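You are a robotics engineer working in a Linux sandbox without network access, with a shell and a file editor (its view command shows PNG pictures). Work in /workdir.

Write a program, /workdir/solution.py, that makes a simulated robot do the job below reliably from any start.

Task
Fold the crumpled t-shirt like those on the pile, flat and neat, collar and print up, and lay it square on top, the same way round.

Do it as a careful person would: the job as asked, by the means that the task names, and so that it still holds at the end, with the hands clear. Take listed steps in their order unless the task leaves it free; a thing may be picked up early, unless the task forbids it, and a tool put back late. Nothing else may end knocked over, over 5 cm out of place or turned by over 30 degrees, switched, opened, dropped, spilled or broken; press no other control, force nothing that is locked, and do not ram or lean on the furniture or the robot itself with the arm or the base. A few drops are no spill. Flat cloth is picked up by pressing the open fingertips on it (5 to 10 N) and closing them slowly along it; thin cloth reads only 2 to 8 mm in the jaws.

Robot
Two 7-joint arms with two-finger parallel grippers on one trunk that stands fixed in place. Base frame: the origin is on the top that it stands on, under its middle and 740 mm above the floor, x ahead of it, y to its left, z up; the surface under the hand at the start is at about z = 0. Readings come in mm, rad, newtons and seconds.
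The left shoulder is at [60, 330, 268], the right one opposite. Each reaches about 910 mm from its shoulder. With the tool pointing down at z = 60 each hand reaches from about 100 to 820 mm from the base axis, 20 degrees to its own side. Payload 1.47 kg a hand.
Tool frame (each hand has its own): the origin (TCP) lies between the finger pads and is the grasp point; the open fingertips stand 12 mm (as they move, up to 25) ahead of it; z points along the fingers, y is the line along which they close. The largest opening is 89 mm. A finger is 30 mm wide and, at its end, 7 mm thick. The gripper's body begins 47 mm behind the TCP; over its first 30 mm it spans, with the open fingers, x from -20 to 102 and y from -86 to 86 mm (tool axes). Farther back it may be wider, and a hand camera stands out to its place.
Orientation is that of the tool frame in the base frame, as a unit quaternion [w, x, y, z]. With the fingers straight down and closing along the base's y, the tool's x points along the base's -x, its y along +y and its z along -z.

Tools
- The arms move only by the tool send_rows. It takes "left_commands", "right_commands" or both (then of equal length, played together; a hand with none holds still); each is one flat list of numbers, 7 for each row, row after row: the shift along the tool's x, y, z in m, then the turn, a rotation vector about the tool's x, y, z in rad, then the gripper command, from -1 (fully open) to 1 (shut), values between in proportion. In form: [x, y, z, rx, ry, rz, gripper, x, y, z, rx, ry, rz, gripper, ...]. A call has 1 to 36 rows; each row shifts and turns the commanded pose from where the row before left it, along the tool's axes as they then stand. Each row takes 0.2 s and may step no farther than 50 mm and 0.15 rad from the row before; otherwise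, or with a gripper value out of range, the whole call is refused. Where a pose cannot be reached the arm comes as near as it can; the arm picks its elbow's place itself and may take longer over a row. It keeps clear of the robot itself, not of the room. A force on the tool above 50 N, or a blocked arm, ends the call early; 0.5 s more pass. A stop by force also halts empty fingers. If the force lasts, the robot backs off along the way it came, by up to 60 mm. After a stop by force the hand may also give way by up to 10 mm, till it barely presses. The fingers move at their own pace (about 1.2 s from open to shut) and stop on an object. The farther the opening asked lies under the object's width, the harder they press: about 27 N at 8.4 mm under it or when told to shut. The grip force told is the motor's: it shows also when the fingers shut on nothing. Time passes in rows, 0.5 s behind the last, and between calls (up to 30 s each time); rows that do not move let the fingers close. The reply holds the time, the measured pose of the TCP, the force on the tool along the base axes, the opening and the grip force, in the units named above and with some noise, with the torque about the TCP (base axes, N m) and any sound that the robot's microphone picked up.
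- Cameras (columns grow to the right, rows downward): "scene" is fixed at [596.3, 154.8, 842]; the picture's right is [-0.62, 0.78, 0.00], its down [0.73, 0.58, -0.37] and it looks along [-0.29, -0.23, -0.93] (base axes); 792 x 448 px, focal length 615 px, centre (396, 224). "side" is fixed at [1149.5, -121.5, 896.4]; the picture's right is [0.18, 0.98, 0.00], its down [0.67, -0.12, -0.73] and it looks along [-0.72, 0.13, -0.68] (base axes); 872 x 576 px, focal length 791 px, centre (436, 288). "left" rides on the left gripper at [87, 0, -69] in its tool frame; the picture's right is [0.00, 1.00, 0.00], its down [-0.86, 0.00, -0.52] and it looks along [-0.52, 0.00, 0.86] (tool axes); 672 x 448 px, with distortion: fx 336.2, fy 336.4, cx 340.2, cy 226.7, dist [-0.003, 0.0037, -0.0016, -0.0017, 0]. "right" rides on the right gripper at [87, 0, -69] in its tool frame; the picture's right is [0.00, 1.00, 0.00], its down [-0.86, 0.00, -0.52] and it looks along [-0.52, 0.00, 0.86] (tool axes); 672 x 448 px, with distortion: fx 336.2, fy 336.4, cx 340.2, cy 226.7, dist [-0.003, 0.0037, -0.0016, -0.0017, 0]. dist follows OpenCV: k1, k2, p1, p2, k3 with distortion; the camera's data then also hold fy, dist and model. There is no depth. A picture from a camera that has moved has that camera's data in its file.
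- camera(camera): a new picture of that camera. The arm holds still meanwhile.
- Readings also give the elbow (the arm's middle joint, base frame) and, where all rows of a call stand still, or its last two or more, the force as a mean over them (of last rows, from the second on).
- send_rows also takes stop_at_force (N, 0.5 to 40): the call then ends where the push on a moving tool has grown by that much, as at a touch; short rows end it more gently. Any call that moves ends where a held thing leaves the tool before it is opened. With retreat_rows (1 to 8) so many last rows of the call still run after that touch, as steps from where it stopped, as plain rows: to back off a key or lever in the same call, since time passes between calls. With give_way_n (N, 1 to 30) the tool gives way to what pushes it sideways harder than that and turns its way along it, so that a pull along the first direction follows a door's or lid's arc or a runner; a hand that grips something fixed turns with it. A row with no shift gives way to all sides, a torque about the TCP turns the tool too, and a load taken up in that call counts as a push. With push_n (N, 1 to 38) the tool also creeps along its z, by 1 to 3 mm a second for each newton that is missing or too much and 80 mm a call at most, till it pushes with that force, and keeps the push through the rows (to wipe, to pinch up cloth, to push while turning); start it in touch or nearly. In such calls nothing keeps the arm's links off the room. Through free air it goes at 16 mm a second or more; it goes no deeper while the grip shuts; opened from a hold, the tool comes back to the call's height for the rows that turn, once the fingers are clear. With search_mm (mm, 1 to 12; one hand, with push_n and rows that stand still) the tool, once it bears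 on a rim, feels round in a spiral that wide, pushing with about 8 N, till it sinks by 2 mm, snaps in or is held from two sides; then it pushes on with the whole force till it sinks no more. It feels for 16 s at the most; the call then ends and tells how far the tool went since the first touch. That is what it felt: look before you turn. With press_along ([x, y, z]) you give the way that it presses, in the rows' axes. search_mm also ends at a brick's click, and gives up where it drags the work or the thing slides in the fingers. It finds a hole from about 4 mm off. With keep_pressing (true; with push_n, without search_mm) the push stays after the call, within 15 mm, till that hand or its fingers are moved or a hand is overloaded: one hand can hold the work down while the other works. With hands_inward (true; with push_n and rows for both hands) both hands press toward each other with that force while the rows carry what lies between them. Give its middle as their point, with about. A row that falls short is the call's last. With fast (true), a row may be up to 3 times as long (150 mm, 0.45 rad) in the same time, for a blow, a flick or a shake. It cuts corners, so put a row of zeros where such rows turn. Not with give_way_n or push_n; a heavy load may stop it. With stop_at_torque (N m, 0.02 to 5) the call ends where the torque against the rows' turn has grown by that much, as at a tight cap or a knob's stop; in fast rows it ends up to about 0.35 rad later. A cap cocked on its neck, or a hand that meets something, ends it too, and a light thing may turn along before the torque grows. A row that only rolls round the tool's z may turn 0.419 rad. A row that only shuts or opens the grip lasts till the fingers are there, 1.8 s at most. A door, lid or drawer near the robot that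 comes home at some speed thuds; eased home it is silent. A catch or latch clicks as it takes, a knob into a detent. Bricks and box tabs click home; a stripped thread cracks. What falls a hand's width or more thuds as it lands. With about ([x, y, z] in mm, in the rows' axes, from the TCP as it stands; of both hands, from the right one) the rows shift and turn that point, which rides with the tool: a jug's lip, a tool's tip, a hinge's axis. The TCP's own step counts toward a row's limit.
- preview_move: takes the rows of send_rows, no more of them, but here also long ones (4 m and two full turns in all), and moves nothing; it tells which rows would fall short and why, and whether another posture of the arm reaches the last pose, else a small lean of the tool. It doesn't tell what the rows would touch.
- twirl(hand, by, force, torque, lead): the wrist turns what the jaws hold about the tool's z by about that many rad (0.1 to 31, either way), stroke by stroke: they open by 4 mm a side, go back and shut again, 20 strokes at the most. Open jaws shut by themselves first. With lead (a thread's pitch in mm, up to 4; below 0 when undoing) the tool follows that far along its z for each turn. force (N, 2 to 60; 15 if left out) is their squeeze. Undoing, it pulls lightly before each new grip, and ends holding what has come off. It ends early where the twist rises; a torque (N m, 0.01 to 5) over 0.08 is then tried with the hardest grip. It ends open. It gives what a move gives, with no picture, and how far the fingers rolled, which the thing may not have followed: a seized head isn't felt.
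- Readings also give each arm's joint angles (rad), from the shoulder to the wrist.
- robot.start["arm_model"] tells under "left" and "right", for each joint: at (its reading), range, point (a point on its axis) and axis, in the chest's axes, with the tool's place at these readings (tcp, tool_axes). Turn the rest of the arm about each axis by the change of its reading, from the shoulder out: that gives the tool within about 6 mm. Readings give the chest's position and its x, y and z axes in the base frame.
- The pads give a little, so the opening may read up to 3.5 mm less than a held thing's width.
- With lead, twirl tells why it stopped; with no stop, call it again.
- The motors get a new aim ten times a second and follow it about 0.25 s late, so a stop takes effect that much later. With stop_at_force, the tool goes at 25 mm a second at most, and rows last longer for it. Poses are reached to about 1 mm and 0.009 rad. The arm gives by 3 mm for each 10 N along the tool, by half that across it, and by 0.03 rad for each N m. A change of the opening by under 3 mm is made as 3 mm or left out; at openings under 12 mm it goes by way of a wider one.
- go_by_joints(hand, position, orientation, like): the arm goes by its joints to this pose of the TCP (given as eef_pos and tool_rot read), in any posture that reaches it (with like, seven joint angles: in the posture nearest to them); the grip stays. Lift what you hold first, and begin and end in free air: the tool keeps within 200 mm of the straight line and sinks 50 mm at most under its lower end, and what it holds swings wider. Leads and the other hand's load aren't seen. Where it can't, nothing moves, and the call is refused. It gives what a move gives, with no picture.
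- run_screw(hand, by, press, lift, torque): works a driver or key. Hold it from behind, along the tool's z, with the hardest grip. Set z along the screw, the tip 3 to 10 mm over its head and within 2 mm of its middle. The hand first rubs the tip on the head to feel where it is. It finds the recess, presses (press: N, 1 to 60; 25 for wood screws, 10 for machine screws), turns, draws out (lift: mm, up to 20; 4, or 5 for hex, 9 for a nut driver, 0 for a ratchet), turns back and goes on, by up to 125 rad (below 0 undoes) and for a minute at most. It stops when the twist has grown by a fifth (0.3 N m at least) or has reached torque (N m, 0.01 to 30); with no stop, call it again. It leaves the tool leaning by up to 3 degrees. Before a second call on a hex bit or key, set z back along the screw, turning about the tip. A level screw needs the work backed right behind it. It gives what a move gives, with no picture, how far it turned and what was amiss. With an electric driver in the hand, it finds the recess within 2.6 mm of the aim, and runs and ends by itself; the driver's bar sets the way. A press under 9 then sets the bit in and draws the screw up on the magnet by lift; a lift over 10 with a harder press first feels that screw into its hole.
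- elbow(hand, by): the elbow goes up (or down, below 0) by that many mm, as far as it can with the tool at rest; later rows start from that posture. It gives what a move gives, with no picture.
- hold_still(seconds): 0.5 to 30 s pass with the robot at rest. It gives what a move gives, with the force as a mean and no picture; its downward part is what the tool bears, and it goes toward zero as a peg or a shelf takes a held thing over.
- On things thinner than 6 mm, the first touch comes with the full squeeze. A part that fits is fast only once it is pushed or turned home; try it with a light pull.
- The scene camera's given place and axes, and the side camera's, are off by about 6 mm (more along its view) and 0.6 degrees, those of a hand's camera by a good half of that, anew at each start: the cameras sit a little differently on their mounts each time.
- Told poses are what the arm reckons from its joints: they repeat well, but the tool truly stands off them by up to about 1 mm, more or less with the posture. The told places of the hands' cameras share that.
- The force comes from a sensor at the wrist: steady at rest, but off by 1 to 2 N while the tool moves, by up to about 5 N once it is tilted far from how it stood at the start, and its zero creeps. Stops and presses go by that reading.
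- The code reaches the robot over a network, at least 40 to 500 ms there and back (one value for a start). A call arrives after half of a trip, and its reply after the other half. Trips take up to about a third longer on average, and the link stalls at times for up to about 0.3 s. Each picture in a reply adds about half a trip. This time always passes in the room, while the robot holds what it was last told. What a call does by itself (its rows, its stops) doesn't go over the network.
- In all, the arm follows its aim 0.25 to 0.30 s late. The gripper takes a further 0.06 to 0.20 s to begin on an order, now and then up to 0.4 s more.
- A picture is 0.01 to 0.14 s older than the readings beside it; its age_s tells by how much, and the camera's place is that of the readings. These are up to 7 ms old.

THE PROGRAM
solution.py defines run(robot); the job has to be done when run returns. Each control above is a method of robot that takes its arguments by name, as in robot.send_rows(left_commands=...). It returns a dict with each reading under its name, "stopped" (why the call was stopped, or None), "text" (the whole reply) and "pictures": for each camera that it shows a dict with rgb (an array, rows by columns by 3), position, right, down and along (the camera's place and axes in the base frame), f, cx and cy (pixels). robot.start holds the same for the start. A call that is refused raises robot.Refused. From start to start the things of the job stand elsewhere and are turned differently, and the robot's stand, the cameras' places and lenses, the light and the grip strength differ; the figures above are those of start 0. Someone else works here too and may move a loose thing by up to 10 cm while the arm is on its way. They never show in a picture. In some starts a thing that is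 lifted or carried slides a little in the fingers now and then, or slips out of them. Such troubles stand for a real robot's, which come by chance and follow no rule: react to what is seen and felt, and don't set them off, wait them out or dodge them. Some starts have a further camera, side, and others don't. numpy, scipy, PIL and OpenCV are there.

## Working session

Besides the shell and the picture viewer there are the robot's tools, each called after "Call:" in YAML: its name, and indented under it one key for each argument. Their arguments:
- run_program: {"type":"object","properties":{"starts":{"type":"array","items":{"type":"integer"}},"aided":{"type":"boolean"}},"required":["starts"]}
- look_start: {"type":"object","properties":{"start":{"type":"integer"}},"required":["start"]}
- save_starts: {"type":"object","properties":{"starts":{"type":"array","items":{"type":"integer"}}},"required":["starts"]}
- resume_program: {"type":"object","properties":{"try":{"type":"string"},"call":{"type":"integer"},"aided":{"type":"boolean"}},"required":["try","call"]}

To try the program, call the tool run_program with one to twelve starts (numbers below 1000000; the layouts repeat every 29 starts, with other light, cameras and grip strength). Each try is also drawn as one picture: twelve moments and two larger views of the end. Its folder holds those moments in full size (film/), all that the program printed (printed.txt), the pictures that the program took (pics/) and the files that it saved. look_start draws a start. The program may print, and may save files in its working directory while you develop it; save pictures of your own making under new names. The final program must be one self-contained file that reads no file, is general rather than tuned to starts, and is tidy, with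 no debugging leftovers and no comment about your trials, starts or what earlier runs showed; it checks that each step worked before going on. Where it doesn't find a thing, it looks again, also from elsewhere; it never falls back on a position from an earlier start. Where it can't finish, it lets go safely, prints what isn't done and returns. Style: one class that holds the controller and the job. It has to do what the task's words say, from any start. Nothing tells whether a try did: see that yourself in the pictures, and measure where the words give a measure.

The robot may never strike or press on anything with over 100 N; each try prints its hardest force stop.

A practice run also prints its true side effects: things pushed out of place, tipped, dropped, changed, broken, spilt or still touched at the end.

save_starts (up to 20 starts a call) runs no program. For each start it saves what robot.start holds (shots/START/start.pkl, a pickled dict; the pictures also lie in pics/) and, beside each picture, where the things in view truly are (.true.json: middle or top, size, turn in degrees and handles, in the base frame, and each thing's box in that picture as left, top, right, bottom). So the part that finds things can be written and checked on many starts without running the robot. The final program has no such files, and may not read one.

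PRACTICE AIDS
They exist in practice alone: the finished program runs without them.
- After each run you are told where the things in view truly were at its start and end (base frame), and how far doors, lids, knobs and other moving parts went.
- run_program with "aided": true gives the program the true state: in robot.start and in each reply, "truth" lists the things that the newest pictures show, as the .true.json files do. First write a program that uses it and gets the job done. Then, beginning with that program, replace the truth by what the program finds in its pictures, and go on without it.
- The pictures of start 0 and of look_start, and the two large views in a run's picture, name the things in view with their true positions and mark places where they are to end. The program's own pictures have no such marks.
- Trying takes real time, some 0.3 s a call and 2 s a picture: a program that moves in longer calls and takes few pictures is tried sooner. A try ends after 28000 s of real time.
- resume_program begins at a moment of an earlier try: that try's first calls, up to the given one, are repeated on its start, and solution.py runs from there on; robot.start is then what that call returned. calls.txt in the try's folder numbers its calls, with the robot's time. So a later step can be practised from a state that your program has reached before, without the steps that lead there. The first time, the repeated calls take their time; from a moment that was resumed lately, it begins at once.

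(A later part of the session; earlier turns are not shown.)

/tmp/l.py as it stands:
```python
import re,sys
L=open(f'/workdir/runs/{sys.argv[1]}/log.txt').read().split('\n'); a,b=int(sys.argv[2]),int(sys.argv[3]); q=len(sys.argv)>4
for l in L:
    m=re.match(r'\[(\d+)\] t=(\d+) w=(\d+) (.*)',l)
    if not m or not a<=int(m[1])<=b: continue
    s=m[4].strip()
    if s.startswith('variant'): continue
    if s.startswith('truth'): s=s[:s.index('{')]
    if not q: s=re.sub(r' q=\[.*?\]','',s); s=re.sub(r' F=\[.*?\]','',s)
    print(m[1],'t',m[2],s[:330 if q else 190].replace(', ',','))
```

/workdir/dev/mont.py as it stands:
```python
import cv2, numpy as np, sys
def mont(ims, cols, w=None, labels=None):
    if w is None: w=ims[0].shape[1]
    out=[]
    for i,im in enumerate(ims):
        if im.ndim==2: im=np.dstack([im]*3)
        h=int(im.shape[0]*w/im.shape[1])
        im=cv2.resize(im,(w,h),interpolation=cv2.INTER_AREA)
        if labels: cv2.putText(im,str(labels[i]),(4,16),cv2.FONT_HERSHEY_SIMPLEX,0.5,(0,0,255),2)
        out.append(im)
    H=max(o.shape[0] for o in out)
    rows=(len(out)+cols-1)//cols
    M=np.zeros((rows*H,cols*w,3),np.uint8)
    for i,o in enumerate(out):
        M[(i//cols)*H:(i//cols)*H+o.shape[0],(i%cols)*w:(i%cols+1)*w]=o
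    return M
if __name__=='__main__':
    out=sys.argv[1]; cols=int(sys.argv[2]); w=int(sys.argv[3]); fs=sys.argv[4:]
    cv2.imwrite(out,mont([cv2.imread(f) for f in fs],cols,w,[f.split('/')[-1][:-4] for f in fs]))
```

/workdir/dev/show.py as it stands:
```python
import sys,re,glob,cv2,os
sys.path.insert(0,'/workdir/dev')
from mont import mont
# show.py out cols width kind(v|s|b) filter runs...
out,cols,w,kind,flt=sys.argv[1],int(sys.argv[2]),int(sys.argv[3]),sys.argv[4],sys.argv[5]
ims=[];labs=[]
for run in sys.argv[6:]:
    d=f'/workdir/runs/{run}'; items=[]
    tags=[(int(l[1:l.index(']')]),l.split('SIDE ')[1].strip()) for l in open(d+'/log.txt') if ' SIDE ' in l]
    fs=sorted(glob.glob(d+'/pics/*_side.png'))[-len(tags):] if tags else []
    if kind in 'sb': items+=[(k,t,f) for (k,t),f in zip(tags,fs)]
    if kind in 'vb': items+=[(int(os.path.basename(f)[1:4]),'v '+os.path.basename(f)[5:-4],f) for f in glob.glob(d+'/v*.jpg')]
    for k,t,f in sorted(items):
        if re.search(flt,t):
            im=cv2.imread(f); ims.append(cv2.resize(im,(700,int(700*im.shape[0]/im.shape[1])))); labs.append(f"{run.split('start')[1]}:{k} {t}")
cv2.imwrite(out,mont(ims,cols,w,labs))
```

View /tmp/a.png

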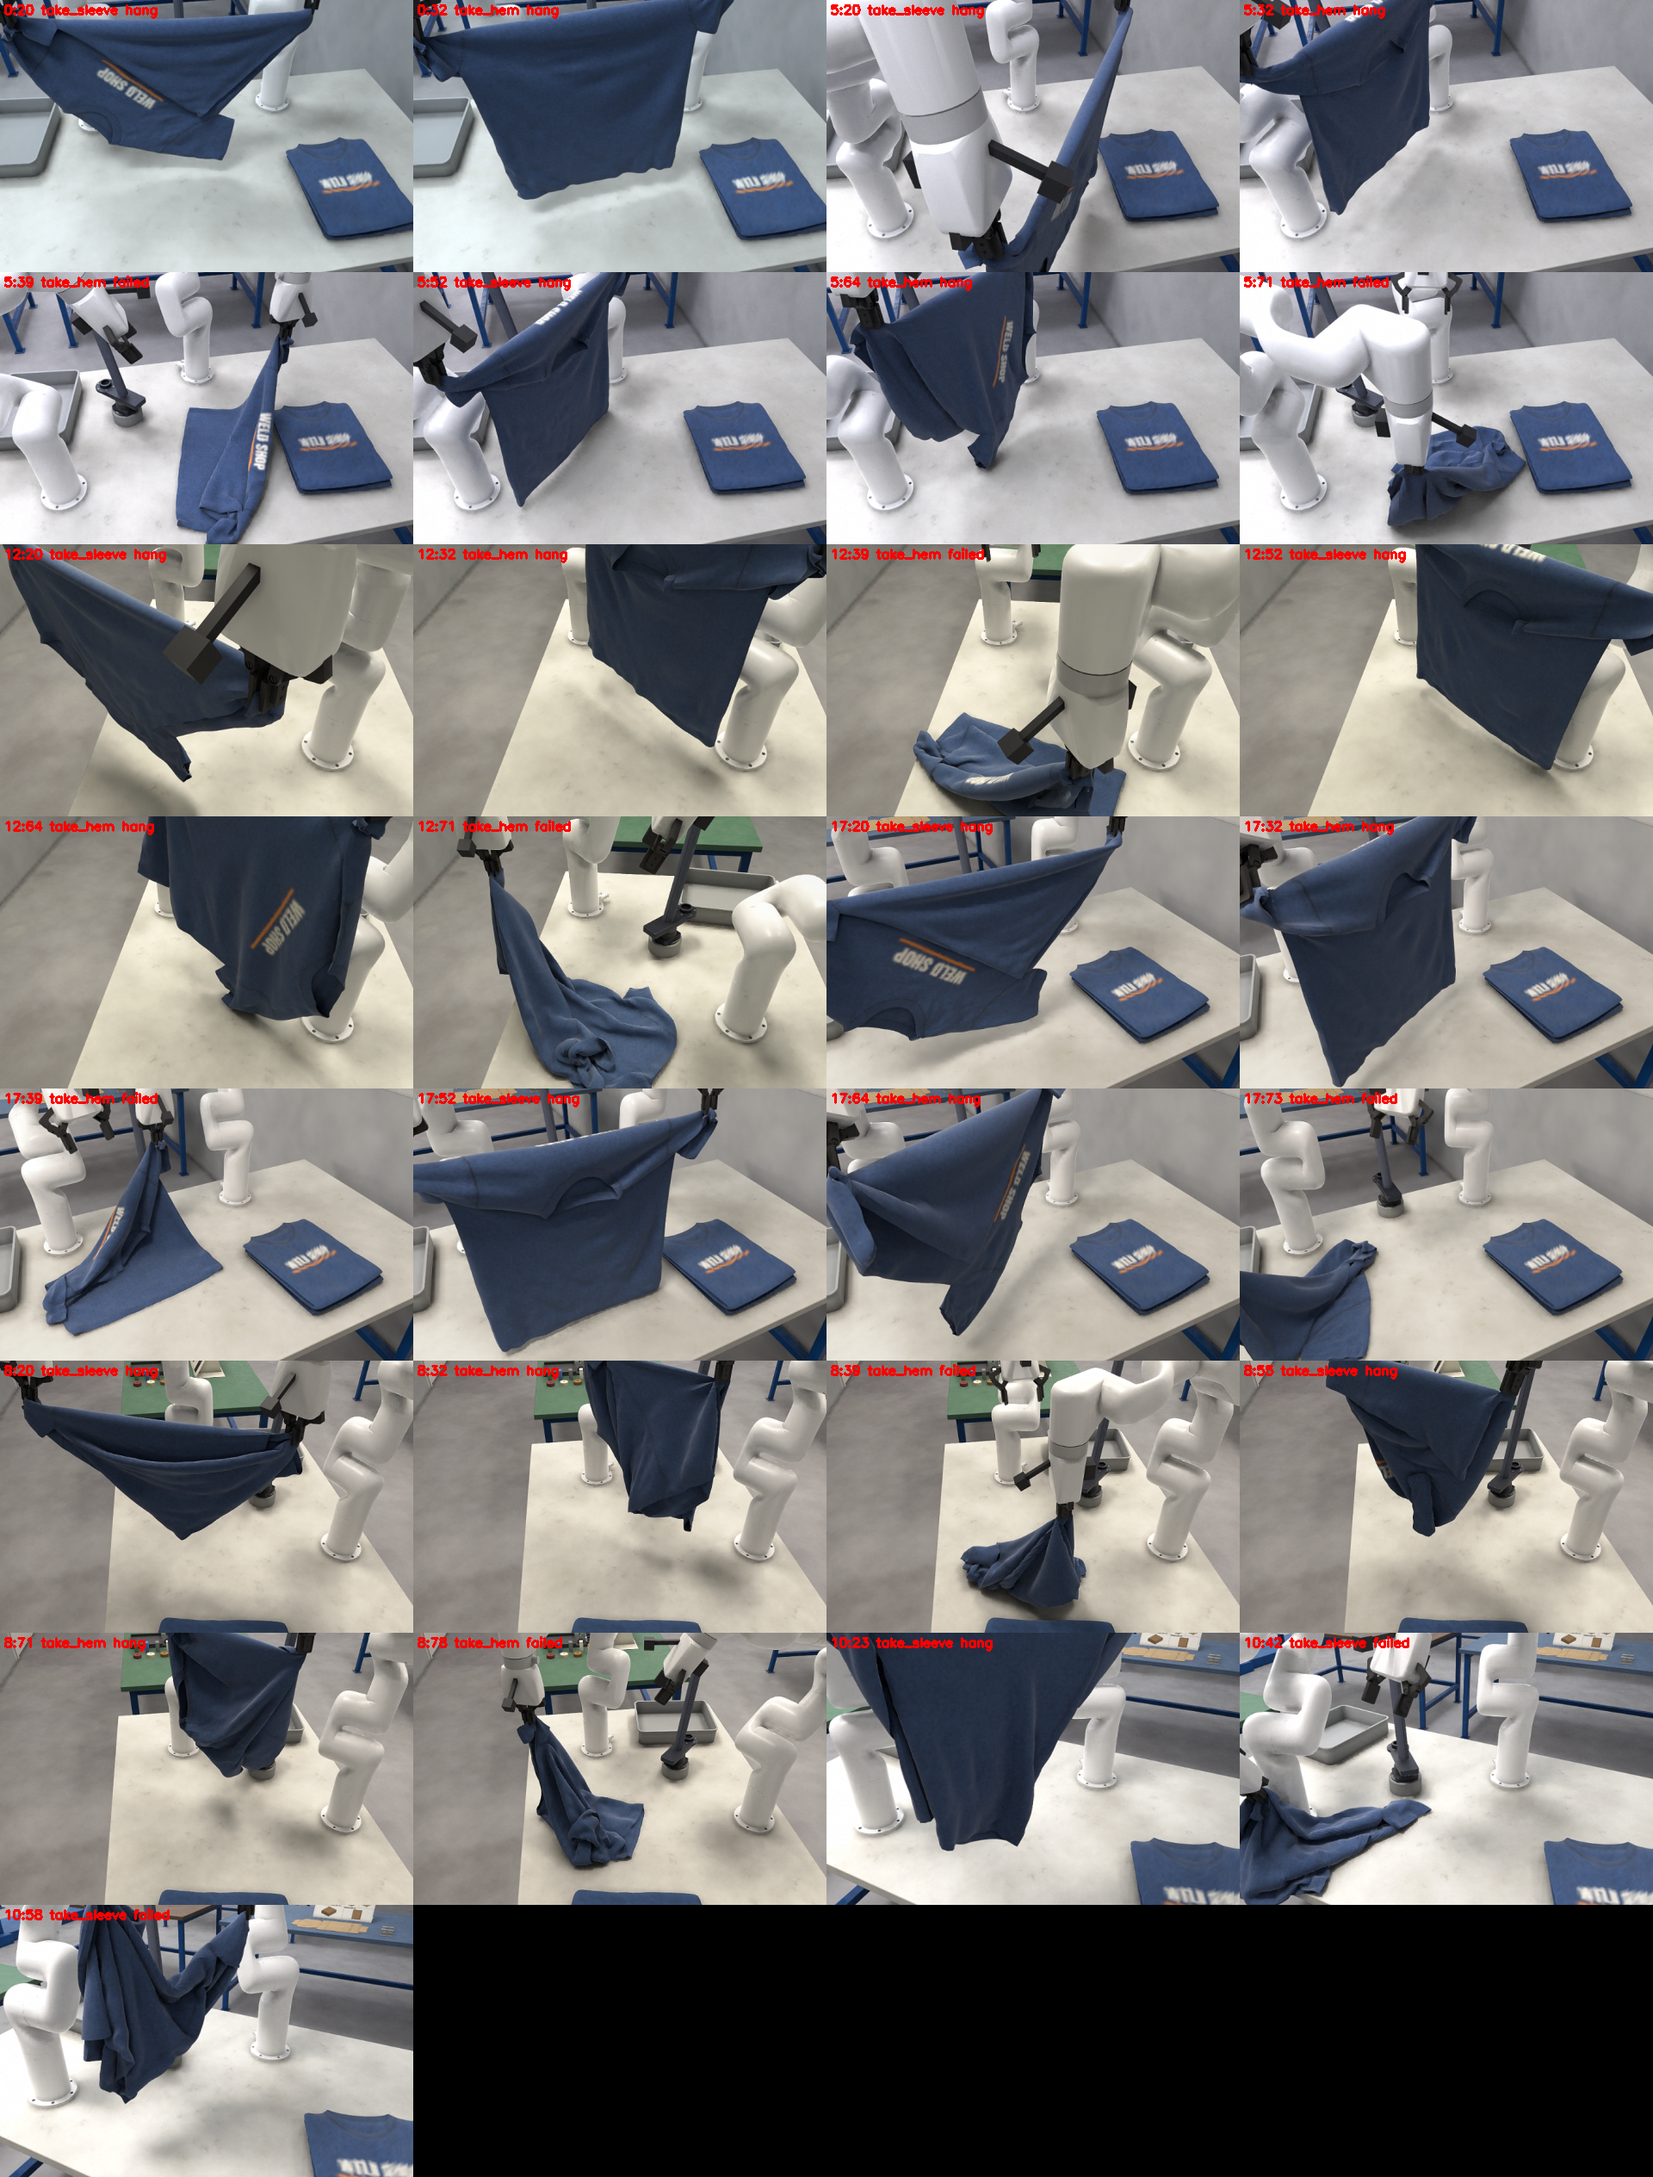

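```bash
cd /workdir; python3 dev/show.py /tmp/a.png 5 384 b 'halve|tuck|stack|inspect|lay_out' 017_start{0,2}; python3 dev/show.py /tmp/b.png 5 384 b 'halve|tuck|stack|inspect|lay_out' 017_start{3,14,4}
```

```text
(no output)
```

View /tmp/a.png

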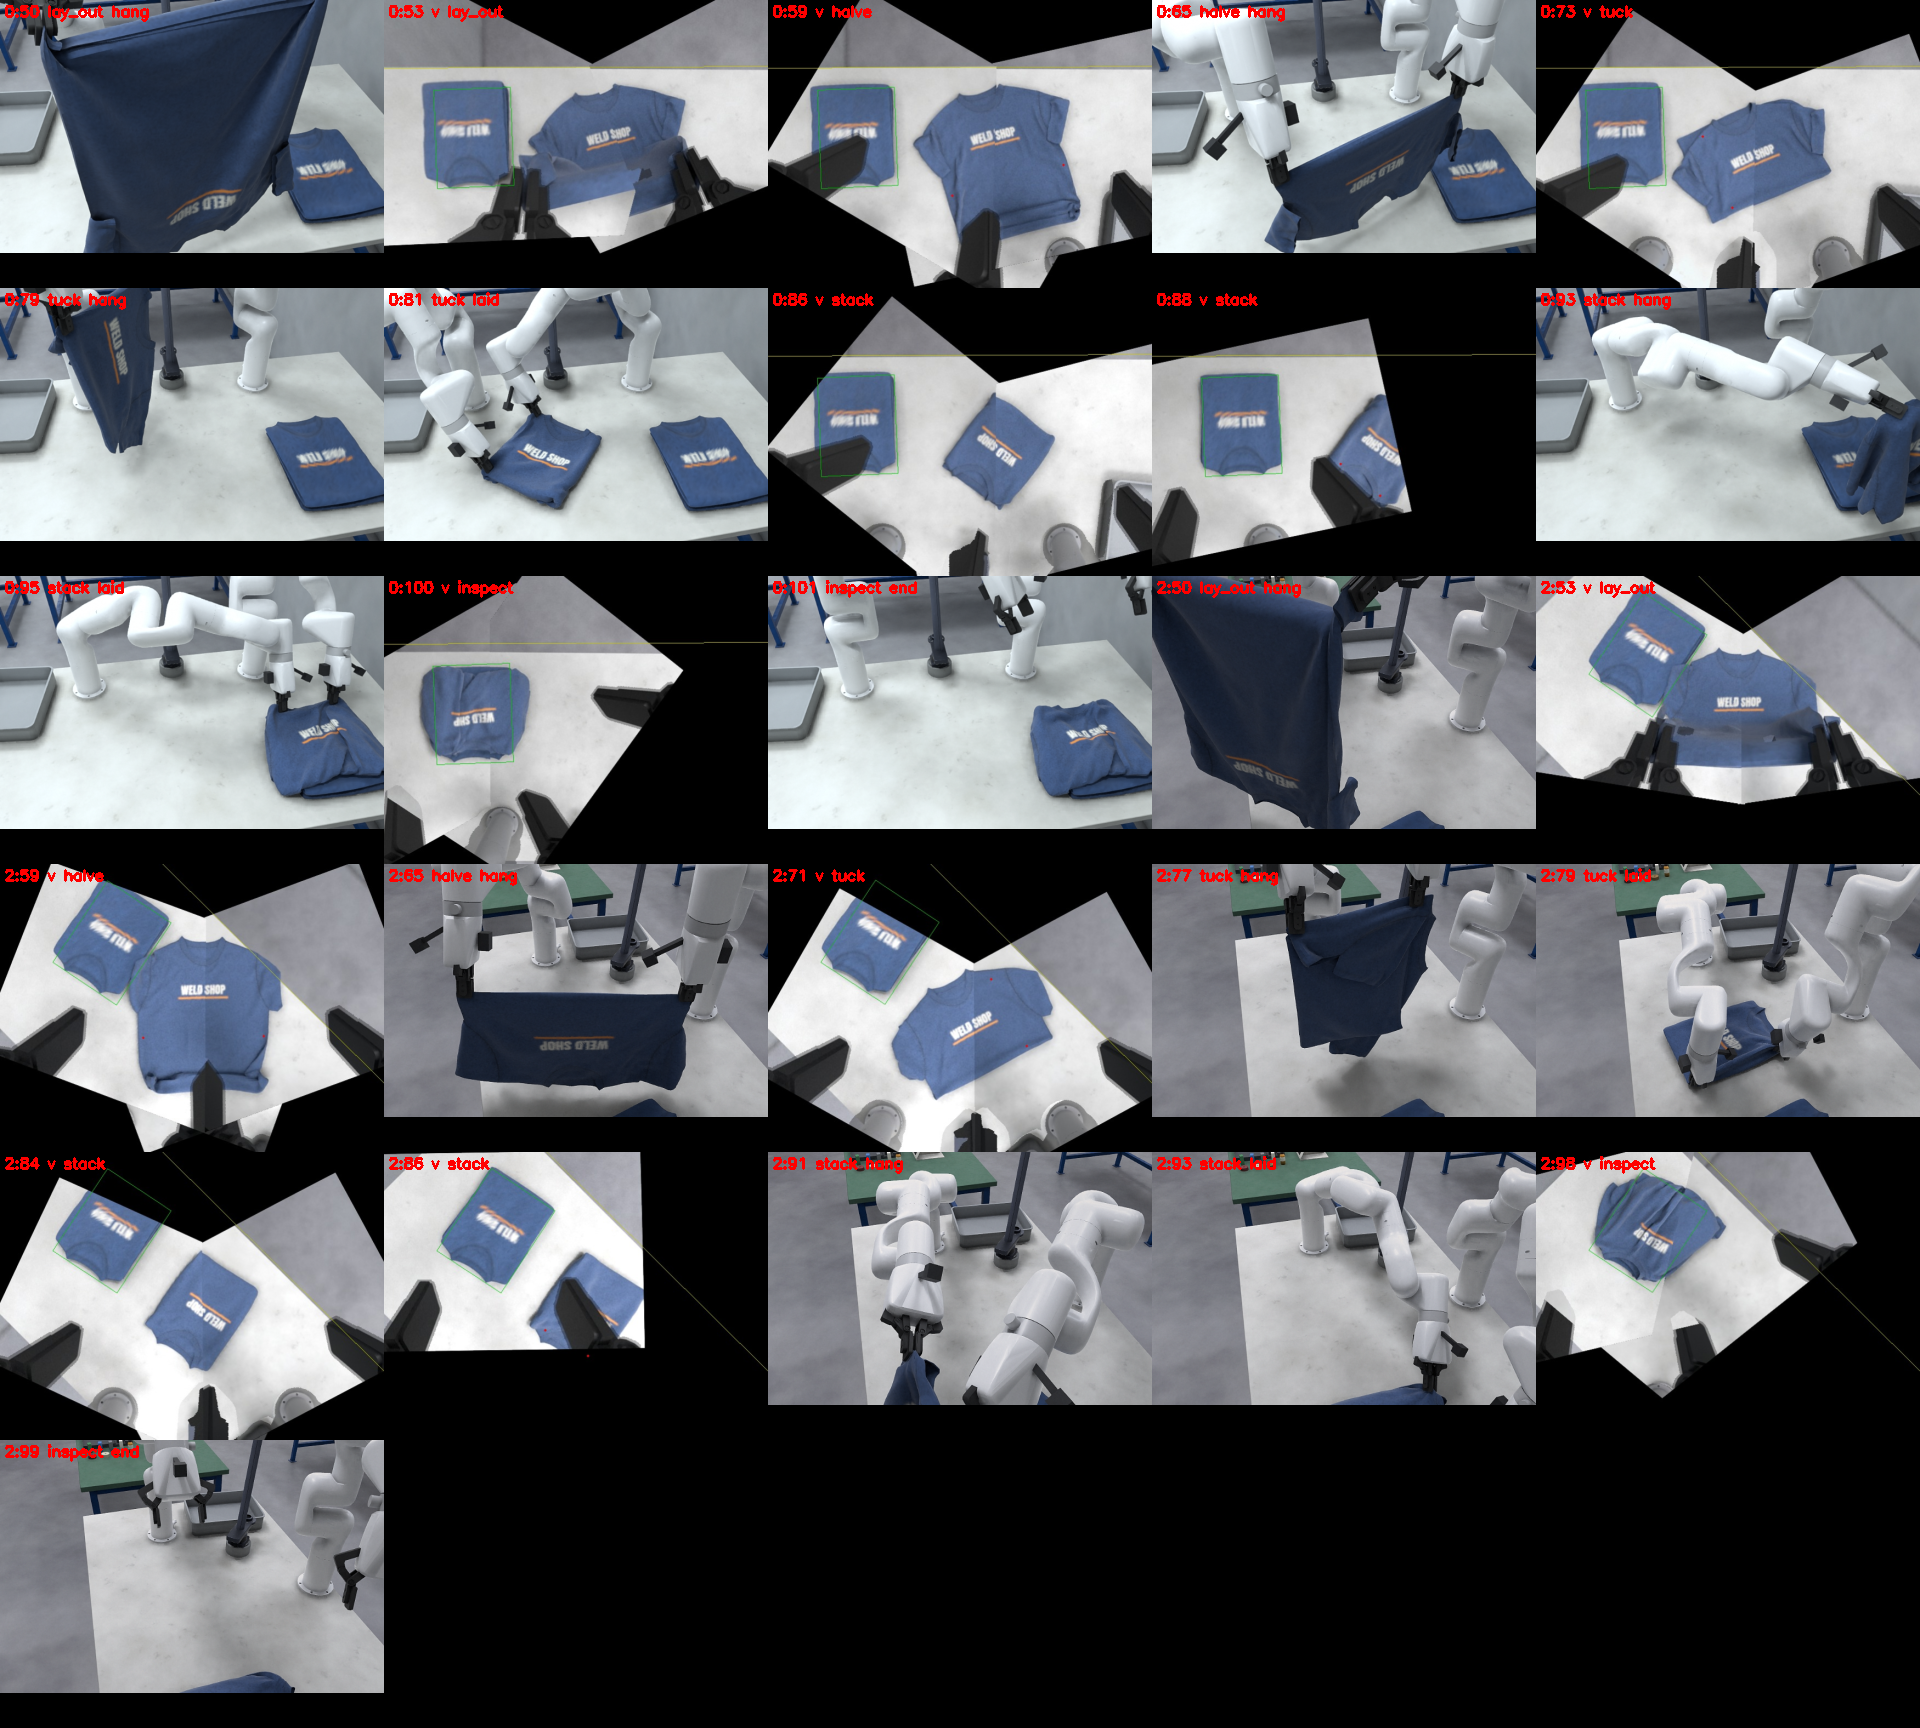

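View /tmp/b.png

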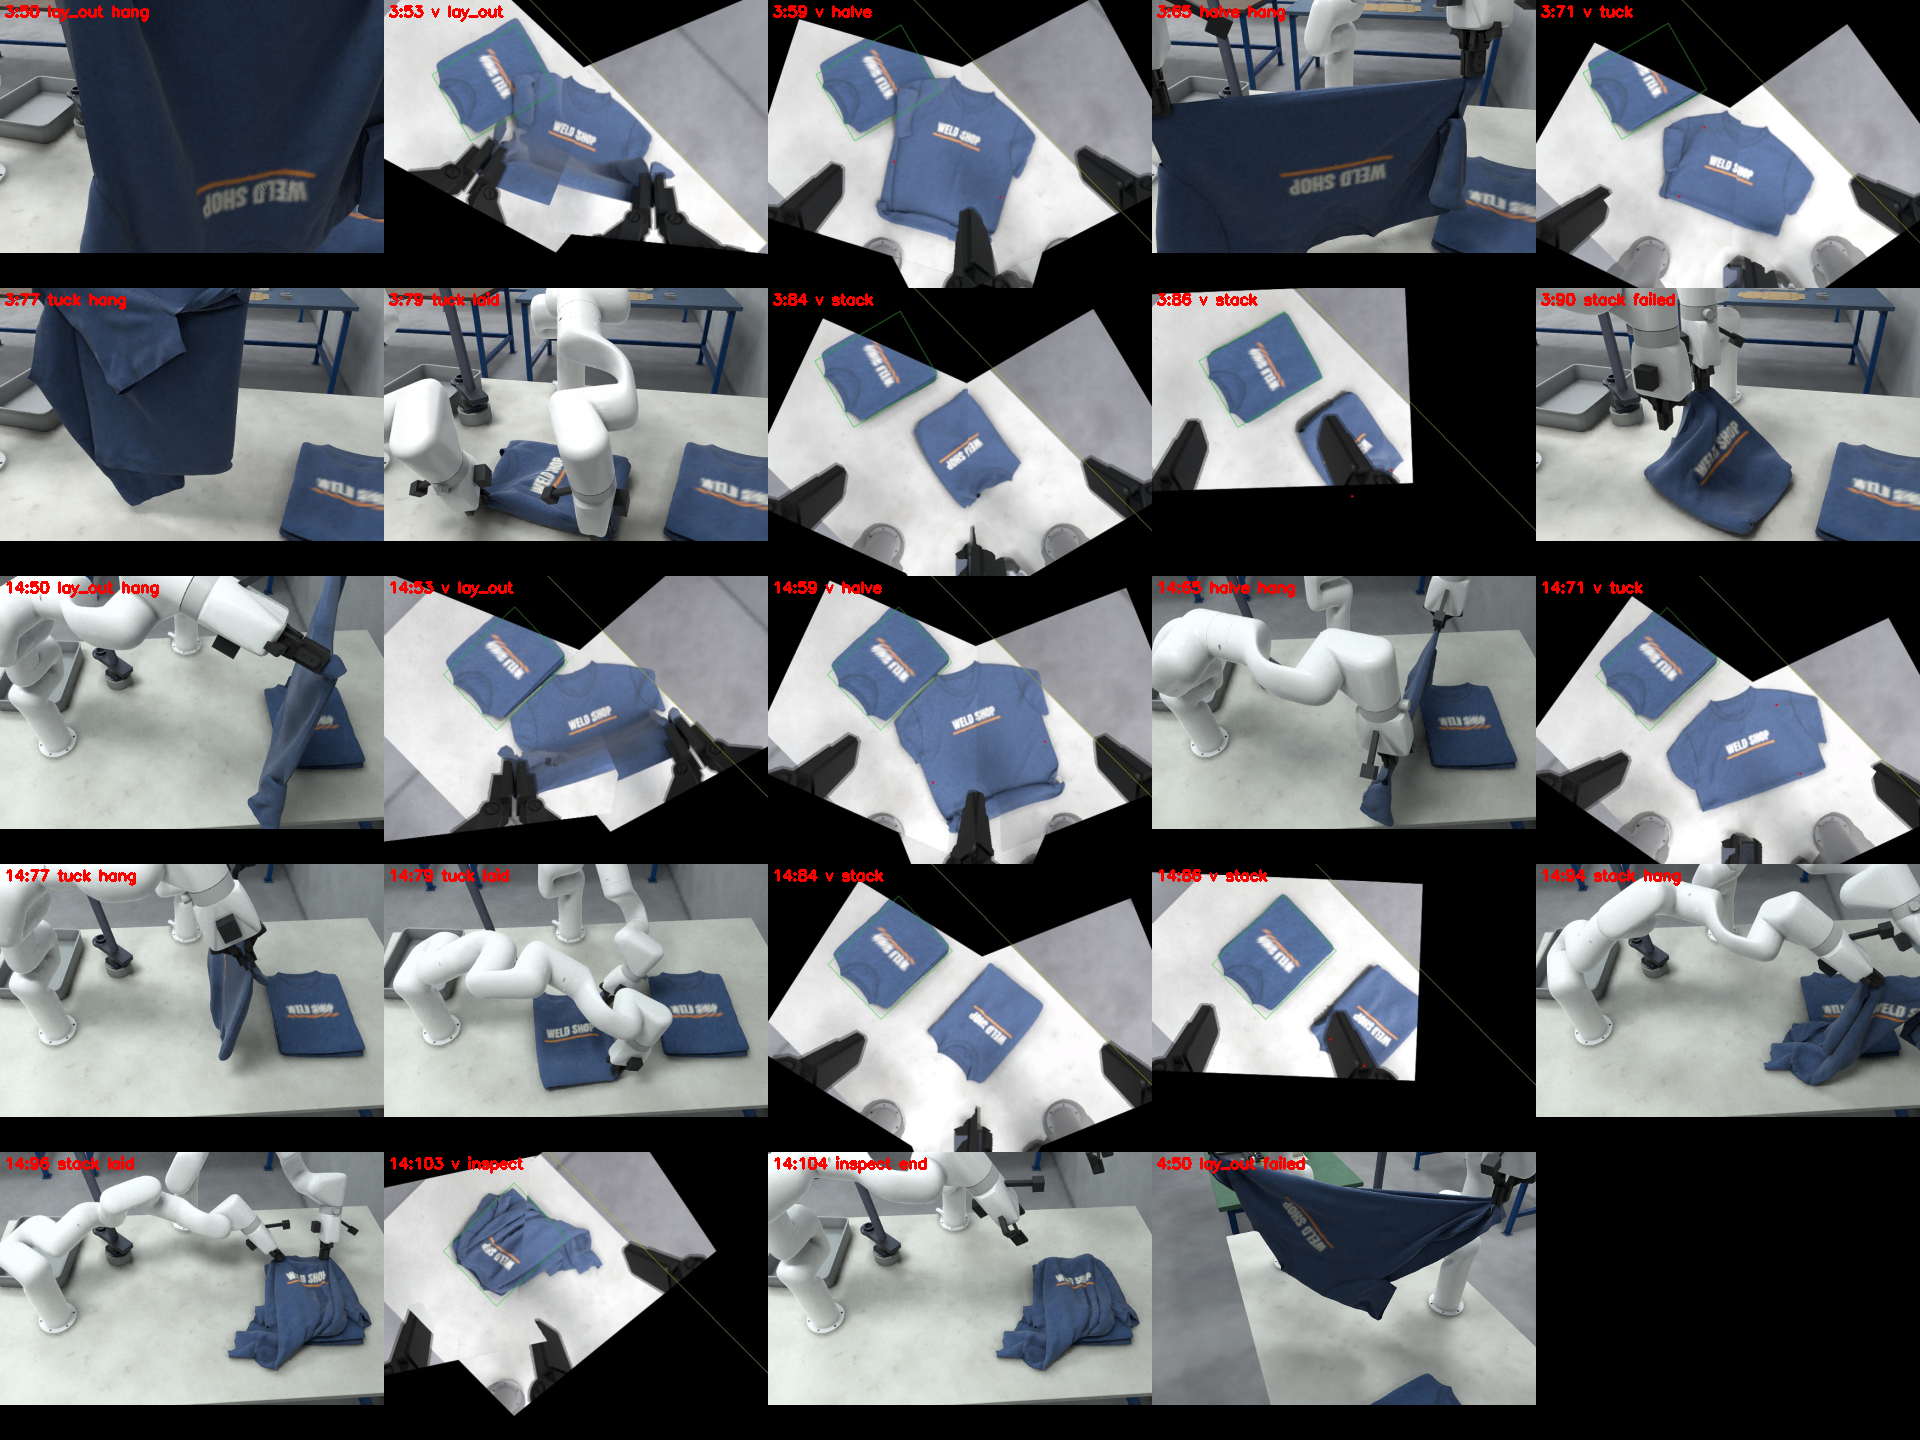

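```bash
cd /workdir; python3 /tmp/l.py 017_start0 73 100 | cut -c1-250 | grep -v SIDE; for s in 2 3 14; do python3 /tmp/l.py 017_start$s 71 98 | cut -c1-250 | grep -E "PINCH|send|SIZE|truth"; echo; done; cat /tmp/w.py; python3 /tmp/w.py 015
```

```text
73 t 192 truth [[477,234,2],[598,-185,1],[587,-269,26],[371,227,18]] [565,32,7] 
73 t 192 PRINTS [[(538,424),'-177.6deg']]
73 t 192 FIND_PILE True
73 t 192 PRINTS [[(404,-54),'24.0deg']]
73 t 192 BORDER [135.0,'-1.2deg',2.1]
73 t 192 SQUARED [[(404,-54),'22.8deg'],-135.0]
73 t 192 PLAN [17.5,[(438,-48),'-156.0deg']]
73 t 192 PLAN [17.5,[(414,-108),'142.0deg']]
73 t 192 PLAN [18.0,[(408,-24),'-158.0deg']]
73 t 192 PLAN [17.6,[(426,-114),'134.0deg']]
73 t 192 PINCH {'l': (503,143),'r': (241,33)} [22.8,{'l': (214,-93),'r': (438,-268)}] {'opening': 62,'force': 8,'thickness': 12}
74 t 199 send  |l [503,145,22,-157,0,0] w=62.1 |r [239,33,22,23,0,0] w=61.6
75 t 205 send  |l [505,144,4,-157,1,0] w=4.8 |r [240,36,6,23,0,0] w=7.7
76 t 207 send  |l [532,80,194,-157,-1,0] w=4.5 |r [267,-30,197,23,0,0] w=7.7
77 t 209 send stopped in row 1 (right hand): the force on the tool changed by as muc |l [539,81,193,-157,-1,0] w=4.5 |r [259,-33,196,23,0,0] w=7.7
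77 t 209 STRETCH 302.5
78 t 215 send  |l [208,-91,512,-37,2,-5] w=4.5 |r [444,-270,515,143,0,0] w=6.7
79 t 215 truth [[195,-100,437],[209,-103,142],[327,-141,41],[289,-204,336]] [205,-82,396] 
80 t 222 send  |l [215,-94,28,-38,17,22] w=4.5 |r [437,-268,28,142,17,22] w=6.7
81 t 222 truth [[241,-42,1],[292,9,1],[340,-132,1],[405,-55,10]] [273,6,11] 
82 t 224 send  |l [215,-94,28,-38,17,22] w=33.6 |r [438,-268,28,142,17,22] w=33.6
82 t 224 GAP 17
83 t 226 send  |l [196,-118,118,-38,17,22] w=33.6 |r [420,-292,117,142,17,22] w=33.6
83 t 226 ===== stack
84 t 230 send  |l [321,117,437,-39,24,-19] w=88.8 |r [312,-267,435,14,29,7] w=88.8
85 t 230 truth [[241,-42,1],[292,10,1],[340,-131,1],[405,-55,10]] [273,7,8] 
86 t 230 truth [[241,-42,1],[292,10,1],[340,-131,1],[405,-55,10]] [273,7,8] 
86 t 230 PRINTS [[(538,425),'-177.7deg']]
86 t 230 FIND_PILE True
86 t 230 PRINTS [[(435,-103),'144.2deg']]
86 t 230 BORDER [133.4,'-3.0deg',3.2]
86 t 230 SQUARED [[(435,-103),'141.2deg'],-133.4]
86 t 230 BORDER [128.7,'2.5deg',3.0]
86 t 230 BORDER [154.0,'1.3deg',2.0]
87 t 234 send  |l [400,402,435,12,30,6] w=88.8 |r [312,-267,435,14,29,7] w=88.8
88 t 234 truth [[241,-42,1],[292,10,1],[340,-131,1],[405,-55,10]] [273,7,8] 
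88 t 234 PRINTS [[(537,426),'-177.8deg']]
88 t 234 FIND_PILE True
88 t 234 PINCH {'l': (358,63),'r': (241,-83)} [231.2,{'l': (363,513),'r': (370,326)}] {'opening': 64,'force': 8,'thickness': 22}
89 t 238 send  |l [359,65,30,51,0,0] w=64.0 |r [241,-81,33,51,0,0] w=64.0
90 t 244 send  |l [361,63,9,51,1,0] w=6.7 |r [243,-79,8,51,0,0] w=7.2
91 t 247 send  |l [446,-4,216,51,-1,0] w=4.8 |r [329,-149,218,51,0,0] w=6.7
92 t 252 send  |l [673,527,398,92,17,6] w=4.8 |r [680,338,395,93,54,59] w=5.1
93 t 252 truth [[666,294,328],[643,513,279],[665,600,172],[685,268,148]] [673,429,375] 
94 t 257 send  |l [362,513,67,92,23,-2] w=4.8 |r [372,328,66,92,28,1] w=5.1
95 t 257 truth [[382,322,41],[453,538,41],[547,581,1],[553,284,7]] [365,415,45] 
96 t 260 send  |l [362,513,66,92,23,-2] w=33.6 |r [372,328,66,92,28,1] w=33.9
97 t 261 send  |l [332,512,156,92,23,-2] w=33.6 |r [342,327,155,92,28,1] w=33.9
97 t 261 SIZE [-133.4,201.0,[128.7,154.0],[198.0,190.0]]
97 t 261 ===== inspect
98 t 264 send  |l [409,526,435,29,27,15] w=88.8 |r [423,172,436,54,20,27] w=88.8
99 t 264 truth [[382,322,41],[453,538,41],[547,581,1],[553,284,7]] [362,413,41] 
100 t 264 truth [[382,322,41],[453,538,41],[547,581,1],[553,284,7]] [362,413,41] 
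71 t 193 truth [[406,275,2],[610,-152,2],[566,-204,1],[313,251,1]] [567,89,2] 
71 t 193 PINCH {'l': (579,-65),'r': (336,-194)} [27.9,{'l': (387,175),'r': (610,13)}] {'opening': 62,'force': 8,'thickness': 12}
72 t 199 send  |l [579,-67,22,8,0,0] w=62.0 |r [336,-194,22,28,0,0] w=62.0
73 t 204 send  |l [581,-69,6,8,0,0] w=6.9 |r [338,-193,5,28,0,0] w=6.4
74 t 206 send  |l [548,-6,194,8,0,0] w=6.4 |r [304,-132,197,28,0,0] w=6.4
75 t 208 send stopped in row 1 (left hand): the force on the tool changed by as much |l [552,-4,193,8,0,0] w=6.4 |r [298,-135,196,28,0,0] w=6.4
76 t 214 send  |l [383,177,515,124,0,0] w=6.4 |r [613,12,510,145,28,17] w=6.0
77 t 214 truth [[395,189,141],[383,191,436],[457,150,349],[434,114,40]] [344,210,391] 
78 t 222 send  |l [385,173,29,124,-17,-23] w=6.4 |r [614,13,22,144,-1,-13] w=6.0
79 t 222 truth [[317,74,1],[336,123,1],[369,23,9],[429,92,1]] [273,106,2] 
80 t 224 send  |l [385,173,29,124,-17,-23] w=34.4 |r [615,13,22,144,-1,-13] w=34.0
81 t 227 send  |l [402,197,119,124,-17,-23] w=34.4 |r [632,37,111,144,7,-8] w=34.0
82 t 233 send  |l [331,205,435,-25,28,-13] w=88.3 |r [334,-185,435,28,27,15] w=88.8
83 t 233 truth [[317,73,1],[335,121,2],[369,23,9],[429,92,1]] [271,105,2] 
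84 t 233 truth [[317,73,1],[335,121,2],[369,23,9],[429,92,1]] [271,105,2] 
85 t 237 send  |l [614,339,434,1,31,1] w=88.3 |r [334,-185,436,28,27,15] w=88.8
86 t 237 truth [[317,73,1],[335,121,2],[369,23,9],[429,92,1]] [271,105,2] 
86 t 237 PINCH {'l': (351,162),'r': (255,6)} [238.5,{'l': (655,492),'r': (554,339)}] {'opening': 64,'force': 8,'thickness': 22}
87 t 241 send  |l [350,161,32,59,0,0] w=63.6 |r [255,5,32,59,0,0] w=64.0
88 t 248 send  |l [353,159,9,59,0,0] w=4.3 |r [256,8,10,59,0,0] w=6.0
89 t 250 send  |l [445,103,214,59,-1,0] w=4.1 |r [348,-52,216,59,0,0] w=5.2
90 t 255 send  |l [935,307,417,57,74,-2] w=3.6 |r [830,153,414,57,69,43] w=4.8
91 t 255 truth [[803,150,283],[773,115,112],[995,344,205],[812,86,157]] [888,237,391] 
92 t 261 send  |l [655,492,66,57,23,-15] w=3.6 |r [555,339,80,57,50,19] w=4.3
93 t 261 truth [[660,268,43],[729,158,44],[891,489,6],[701,153,5]] [605,422,43] 
94 t 263 send  |l [656,492,66,57,24,-15] w=33.6 |r [555,339,80,57,50,20] w=33.6
95 t 265 send  |l [631,509,157,57,24,-15] w=33.6 |r [530,355,170,57,50,20] w=33.6
95 t 265 SIZE [-153.8,211.0,[159.2,120.2],[187.0,187.0]]
96 t 268 send  |l [617,469,434,14,30,7] w=88.8 |r [545,57,436,39,33,27] w=88.8
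97 t 268 truth [[660,268,44],[729,158,44],[891,489,6],[701,153,6]] [598,425,41] 
98 t 268 truth [[660,268,44],[729,158,44],[891,489,6],[701,153,6]] [598,425,41] 

71 t 181 truth [[461,161,1],[374,-203,2],[343,-221,1],[514,232,26]] [551,-14,2] 
71 t 181 PINCH {'l': (282,229),'r': (535,135)} [-20.3,{'l': (596,33),'r': (384,-133)}] {'opening': 62,'force': 8,'thickness': 12}
72 t 187 send  |l [284,228,24,-21,-7,3] w=61.5 |r [535,136,23,0,0,0] w=62.1
73 t 193 send  |l [284,228,8,-20,-7,2] w=7.1 |r [536,138,3,0,0,0] w=4.8
74 t 195 send  |l [258,162,197,-20,0,0] w=6.8 |r [511,72,192,0,0,-1] w=4.8
75 t 196 send stopped in row 1 (right hand): the force on the tool changed by as muc |l [251,164,198,-21,0,0] w=6.8 |r [517,71,196,0,-1,0] w=4.8
76 t 203 send  |l [601,35,512,-143,25,-14] w=6.5 |r [379,-135,515,-123,1,0] w=4.1
77 t 203 truth [[434,-97,461],[401,-123,138],[416,-89,44],[480,-111,346]] [350,-176,401] 
78 t 209 send  |l [598,33,25,-143,-8,17] w=6.5 |r [382,-133,29,-122,-17,22] w=4.1
79 t 209 truth [[399,-61,11],[317,-22,7],[396,-68,1],[379,17,9]] [279,-66,2] 
80 t 212 send  |l [598,33,25,-143,-8,17] w=33.7 |r [382,-133,29,-122,-17,22] w=34.0
81 t 214 send  |l [615,9,115,-142,0,12] w=33.7 |r [400,-156,119,-122,-17,22] w=34.0
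82 t 220 send  |l [314,215,435,-25,28,-13] w=88.7 |r [318,-178,434,31,27,16] w=88.7
83 t 220 truth [[399,-61,10],[317,-22,5],[396,-68,1],[378,17,9]] [270,-66,3] 
84 t 220 truth [[399,-61,10],[317,-22,5],[396,-68,1],[378,17,9]] [270,-66,3] 
85 t 223 send  |l [605,350,435,2,31,1] w=88.7 |r [318,-178,433,31,27,16] w=88.7
86 t 223 truth [[399,-61,10],[317,-22,5],[396,-68,1],[378,17,9]] [270,-66,3] 
86 t 223 PINCH {'l': (240,20),'r': (335,-124)} [-56.5,{'l': (697,524),'r': (548,437)}] {'opening': 50,'force': 8,'thickness': 22}
87 t 228 send  |l [239,20,32,84,0,0] w=50.0 |r [335,-126,35,123,-5,8] w=50.0
88 t 238 send  |l [241,19,6,84,0,0] w=3.6 |r [334,-120,5,124,-5,9] w=1.5
89 t 241 send  |l [333,81,216,84,0,0] w=3.2 |r [424,-60,216,123,-1,0] w=0.0
90 t 241 truth [[356,-18,11],[318,24,75],[344,-22,4],[357,60,27]] [291,43,133] 
91 t 244 send  |l [333,81,216,84,0,0] w=3.2 |r [424,-60,216,123,-1,0] w=59.7
92 t 245 send  |l [332,130,216,84,0,0] w=3.2 |r [424,-110,216,123,0,0] w=59.7
93 t 250 send  |l [332,130,216,84,0,0] w=3.2 |r [379,-415,471,-15,30,-8] w=59.7

71 t 179 truth [[382,234,2],[523,-205,1],[499,-254,1],[333,224,1]] [560,39,2] 
71 t 179 PINCH {'l': (530,-129),'r': (279,-214)} [18.7,{'l': (414,111),'r': (605,-73)}] {'opening': 62,'force': 8,'thickness': 12}
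72 t 185 send  |l [531,-129,23,-1,0,0] w=62.0 |r [279,-213,24,19,-7,-3] w=62.0
73 t 192 send  |l [533,-132,6,-1,0,-1] w=7.6 |r [280,-213,7,19,-7,-2] w=8.4
74 t 194 send  |l [509,-64,192,-1,-1,0] w=7.1 |r [254,-147,196,19,0,0] w=8.0
75 t 195 send stopped in row 1 (left hand): the force on the tool changed by as much |l [514,-64,194,-1,0,0] w=7.1 |r [250,-148,194,19,0,0] w=8.0
76 t 202 send  |l [412,115,516,117,1,-1] w=6.9 |r [607,-75,515,137,25,12] w=7.1
77 t 202 truth [[435,87,129],[424,113,438],[470,89,349],[455,41,45]] [398,155,374] 
78 t 209 send  |l [416,112,28,117,-19,-20] w=6.9 |r [608,-71,25,137,-10,-16] w=7.1
79 t 209 truth [[361,16,5],[377,63,7],[358,-25,9],[445,36,1]] [274,64,2] 
80 t 211 send  |l [416,112,28,117,-19,-20] w=33.6 |r [607,-71,25,137,-10,-16] w=34.4
81 t 213 send  |l [436,134,118,117,-19,-20] w=33.6 |r [629,-50,115,137,-3,-12] w=34.4
82 t 218 send  |l [328,162,435,-32,26,-16] w=88.8 |r [320,-229,434,22,29,12] w=88.3
83 t 218 truth [[361,16,5],[377,63,6],[357,-26,9],[445,36,1]] [273,63,2] 
84 t 218 truth [[361,16,5],[377,63,6],[357,-26,9],[445,36,1]] [273,63,2] 
85 t 222 send  |l [560,310,434,-2,31,-1] w=88.8 |r [320,-229,434,22,29,12] w=88.3
86 t 222 truth [[361,16,5],[377,63,6],[357,-26,9],[445,36,1]] [273,63,2] 
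86 t 222 PINCH {'l': (360,100),'r': (264,-24)} [232.3,{'l': (627,458),'r': (514,349)}] {'opening': 76,'force': 8,'thickness': 22}
87 t 225 send  |l [359,98,33,52,0,0] w=76.0 |r [263,-26,37,52,11,15] w=75.6
88 t 232 send  |l [362,96,5,52,0,-1] w=0.0 |r [264,-27,37,52,12,15] w=75.6
89 t 239 send  |l [361,96,5,52,0,-1] w=0.0 |r [264,-25,10,52,12,15] w=3.6
90 t 240 send  |l [358,102,27,52,-1,1] w=84.0 |r [265,-25,11,52,12,15] w=3.6
91 t 251 send  |l [360,100,10,52,0,0] w=5.2 |r [264,-25,11,52,12,15] w=3.6
92 t 255 send  |l [447,35,213,52,-1,0] w=2.0 |r [351,-95,218,52,0,1] w=3.6
93 t 259 send  |l [866,206,427,42,53,-8] w=2.0 |r [754,103,417,43,45,27] w=3.6
94 t 259 truth [[585,-47,2],[560,143,10],[926,186,211],[719,32,160]] [782,183,376] 
95 t 265 send  |l [627,457,69,44,19,-20] w=2.0 |r [515,350,74,44,44,17] w=3.6
96 t 265 truth [[585,-47,2],[561,162,2],[853,378,19],[609,127,25]] [578,382,41] 
97 t 266 send  |l [627,458,69,44,19,-20] w=34.0 |r [515,349,74,44,44,17] w=33.6
98 t 269 send  |l [607,478,157,44,19,-20] w=34.0 |r [493,371,164,44,46,19] w=33.6
98 t 269 SIZE [-166.6,211.0,[151.8,115.0],[187.0,187.0]]

import glob,re,sys
for f in sorted(glob.glob(f'runs/{sys.argv[1]}_*/log.txt')):
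    seq={'l':[],'r':[]}
    for l in open(f):
        for h,ww in re.findall(r'\|(\w) \[.*?\] w=([\d.]+)',l):
            ww=float(ww); s='|' if ww>20 else ww
            if not seq[h] or seq[h][-1]!=s: seq[h].append(s)
    for h in 'lr': print(f.split('/')[1],h,*seq[h])
015_start0 l | 8.8 8.3 | 4.0 3.5 | 4.0 3.5 4.0 3.5 | 3.5 | 6.1 5.6 5.1 4.8 | 7.2 6.7 6.4 |
015_start0 r | 6.4 6.1 5.6 | 1.9 1.6 1.9 1.6 | 3.5 | 7.2 6.7 | 7.7 7.2 6.7 |
015_start10 l | 7.3 6.7 | 7.6 6.7 7.3 6.7 | 4.5
015_start10 r | 8.1 7.6 6.7 7.3 6.4 5.9 |
015_start13 l | 10.8 10.4 | 4.0 | 2.9 2.3 2.9 2.3 2.9 2.3 | 4.0 2.9 | 3.6 | 6.4 6.0 |
015_start13 r | 6.4 4.8 4.4 4.0 | 8.5 8.1 8.5 8.1 | 3.2 2.9 3.2 2.9 | 2.9 | 8.1 7.5 7.2 | 4.8 4.4 |
015_start14 l | 6.0 5.6 | 6.4 5.2 5.6 5.2 | 4.1 3.6 4.1 3.6 | 4.1 | 2.8 2.4 | 6.4 4.8 4.3 | 6.9 4.3 |
015_start14 r | 6.4 6.0 6.4 6.0 5.6 6.0 5.6 | 2.8 2.4 | 5.2 4.8 4.3 | 5.6 5.2 4.8 | 4.1 3.6 3.2 |
015_start17 l | 9.2 8.4 | 6.0 5.6 5.2 | 3.6 | 7.2 6.8 6.0 5.2 | 6.0 5.6 | 4.4 | 4.4 4.0 4.4 4.0 | 6.8 6.0 6.4 6.0
015_start17 r | 7.2 6.4 6.0 6.4 6.0 5.2 4.8 4.4 | 4.0 3.6 3.2 | 3.6 3.2 | 4.0 3.6 |
015_start19 l | 5.9 4.9 4.3 | 5.1 4.9 | 5.9 5.1 5.7 5.1 | 3.5 3.2 3.5 3.2 2.7 | 5.9 5.1 4.9
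015_start19 r | 4.9 4.3 4.1 | 1.9 1.6 | 5.9 5.7 5.9 5.7 |
015_start2 l | 6.4 5.2 4.8 | 6.0 5.6 | 4.8 4.3 | 3.2 1.5 | 6.4 5.2 |
015_start2 r | 4.1 3.6 4.1 3.6 4.1 3.6 | 4.3 4.1 4.3 4.1 3.2 | 4.8 4.3 |
015_start21 l | 7.1 6.8 | 5.1 4.8 | 2.7 | 4.4 4.1 4.4 3.7 4.1 3.7 2.0 | 4.4 4.1 | 6.8 6.5 6.8 6.5
015_start21 r | 6.5 4.8 4.4 4.8 4.4 | 6.1 5.1 4.8 4.4 4.1 3.7 | 7.5 6.5 6.1 |
015_start23 l | 8.5 7.9 | 4.0 3.6 4.0 3.6 | 4.0 3.6 3.2 | 5.9 5.2 | 3.6 | 5.2 4.3 | 4.9 4.3 |
015_start23 r | 4.3 4.0 4.3 4.0 4.3 4.0 | 2.3 2.9 2.3 | 3.2 2.9 | 7.2 6.8 6.5 | 8.5 7.2 6.8 |
015_start5 l | 7.6 6.8 | 4.0 3.6 4.0 3.6 | 4.0 3.6 | 4.0 | 6.0 5.6 5.2 5.6 5.2 5.6 5.2 4.4 4.0 | 4.0 4.4 4.0 3.6
015_start5 r | 5.2 4.4 4.0 4.4 4.0 | 4.0 | 7.2 6.8 7.2 6.8 | 3.2 2.8 | 3.2 2.8 3.2 2.8 3.2 2.8
015_start6 l | 6.9 5.9 | 4.0 3.3 2.6 | 5.3 0.0 | 5.0 4.3 5.0 4.3 4.0
015_start6 r | 4.0 3.6 | 5.9 5.0 | 5.0 4.0 4.3 3.6 4.0 3.6 |
015_start8 l | 6.5 6.1 5.0 5.8 | 2.9 0.7 | 4.3 4.0 3.6 3.2 | 4.0 | 4.3 3.2 2.9
015_start8 r | 6.5 5.0 4.7 4.3 | 3.2 | 2.9 2.5 2.9 2.5 2.9 |
```

```bash
cd /workdir; ls -dt --time-style=full-iso -l runs/* | awk '{print $7,$9}' | sed 's/\.[0-9]* / /' | grep -v -E "_start[1-9]" ; cat runs/015_start0/calls.txt | sed -n 66,76p | cut -c1-160; sed -n 84,92p runs/017_start0/calls.txt | cut -c1-160
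```

```text
16:10:29 runs/017_start0
14:58:07 runs/016_start0
14:00:52 runs/015_start0
12:03:31 runs/012_start0
10:49:31 runs/010_start0
09:38:18 runs/008_start0
09:27:11 runs/006_start0
09:00:34 runs/005_start0
08:45:00 runs/004_start0
66 194.7 s camera
67 196.3 s send_rows
68 198.3 s send_rows
69 202.1 s send_rows
70 202.4 s camera
71 202.9 s camera
72 205.9 s send_rows
73 206.2 s camera
74 210.7 s send_rows
75 219.5 s send_rows
76 221.5 s send_rows
84 230.4 s send_rows
85 230.8 s camera
86 231.2 s camera
87 234.2 s send_rows
88 234.5 s camera
89 238.4 s send_rows
90 244.4 s send_rows
91 246.7 s send_rows
92 252.0 s send_rows
```

```bash
cd /workdir; python3 dev/show.py /tmp/a.png 4 480 b 'stack|inspect' 015_start{0,13,14,23}; python3 - <<'E'
import cv2,glob
f=sorted(glob.glob('/workdir/runs/017_start0/pics/*_side.png'))
print(f)
E
```

```text
['/workdir/runs/017_start0/pics/000_side.png', '/workdir/runs/017_start0/pics/028_side.png', '/workdir/runs/017_start0/pics/045_side.png', '/workdir/runs/017_start0/pics/070_side.png', '/workdir/runs/017_start0/pics/089_side.png', '/workdir/runs/017_start0/pics/106_side.png', '/workdir/runs/017_start0/pics/109_side.png', '/workdir/runs/017_start0/pics/123_side.png', '/workdir/runs/017_start0/pics/125_side.png', '/workdir/runs/017_start0/pics/132_side.png']
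```

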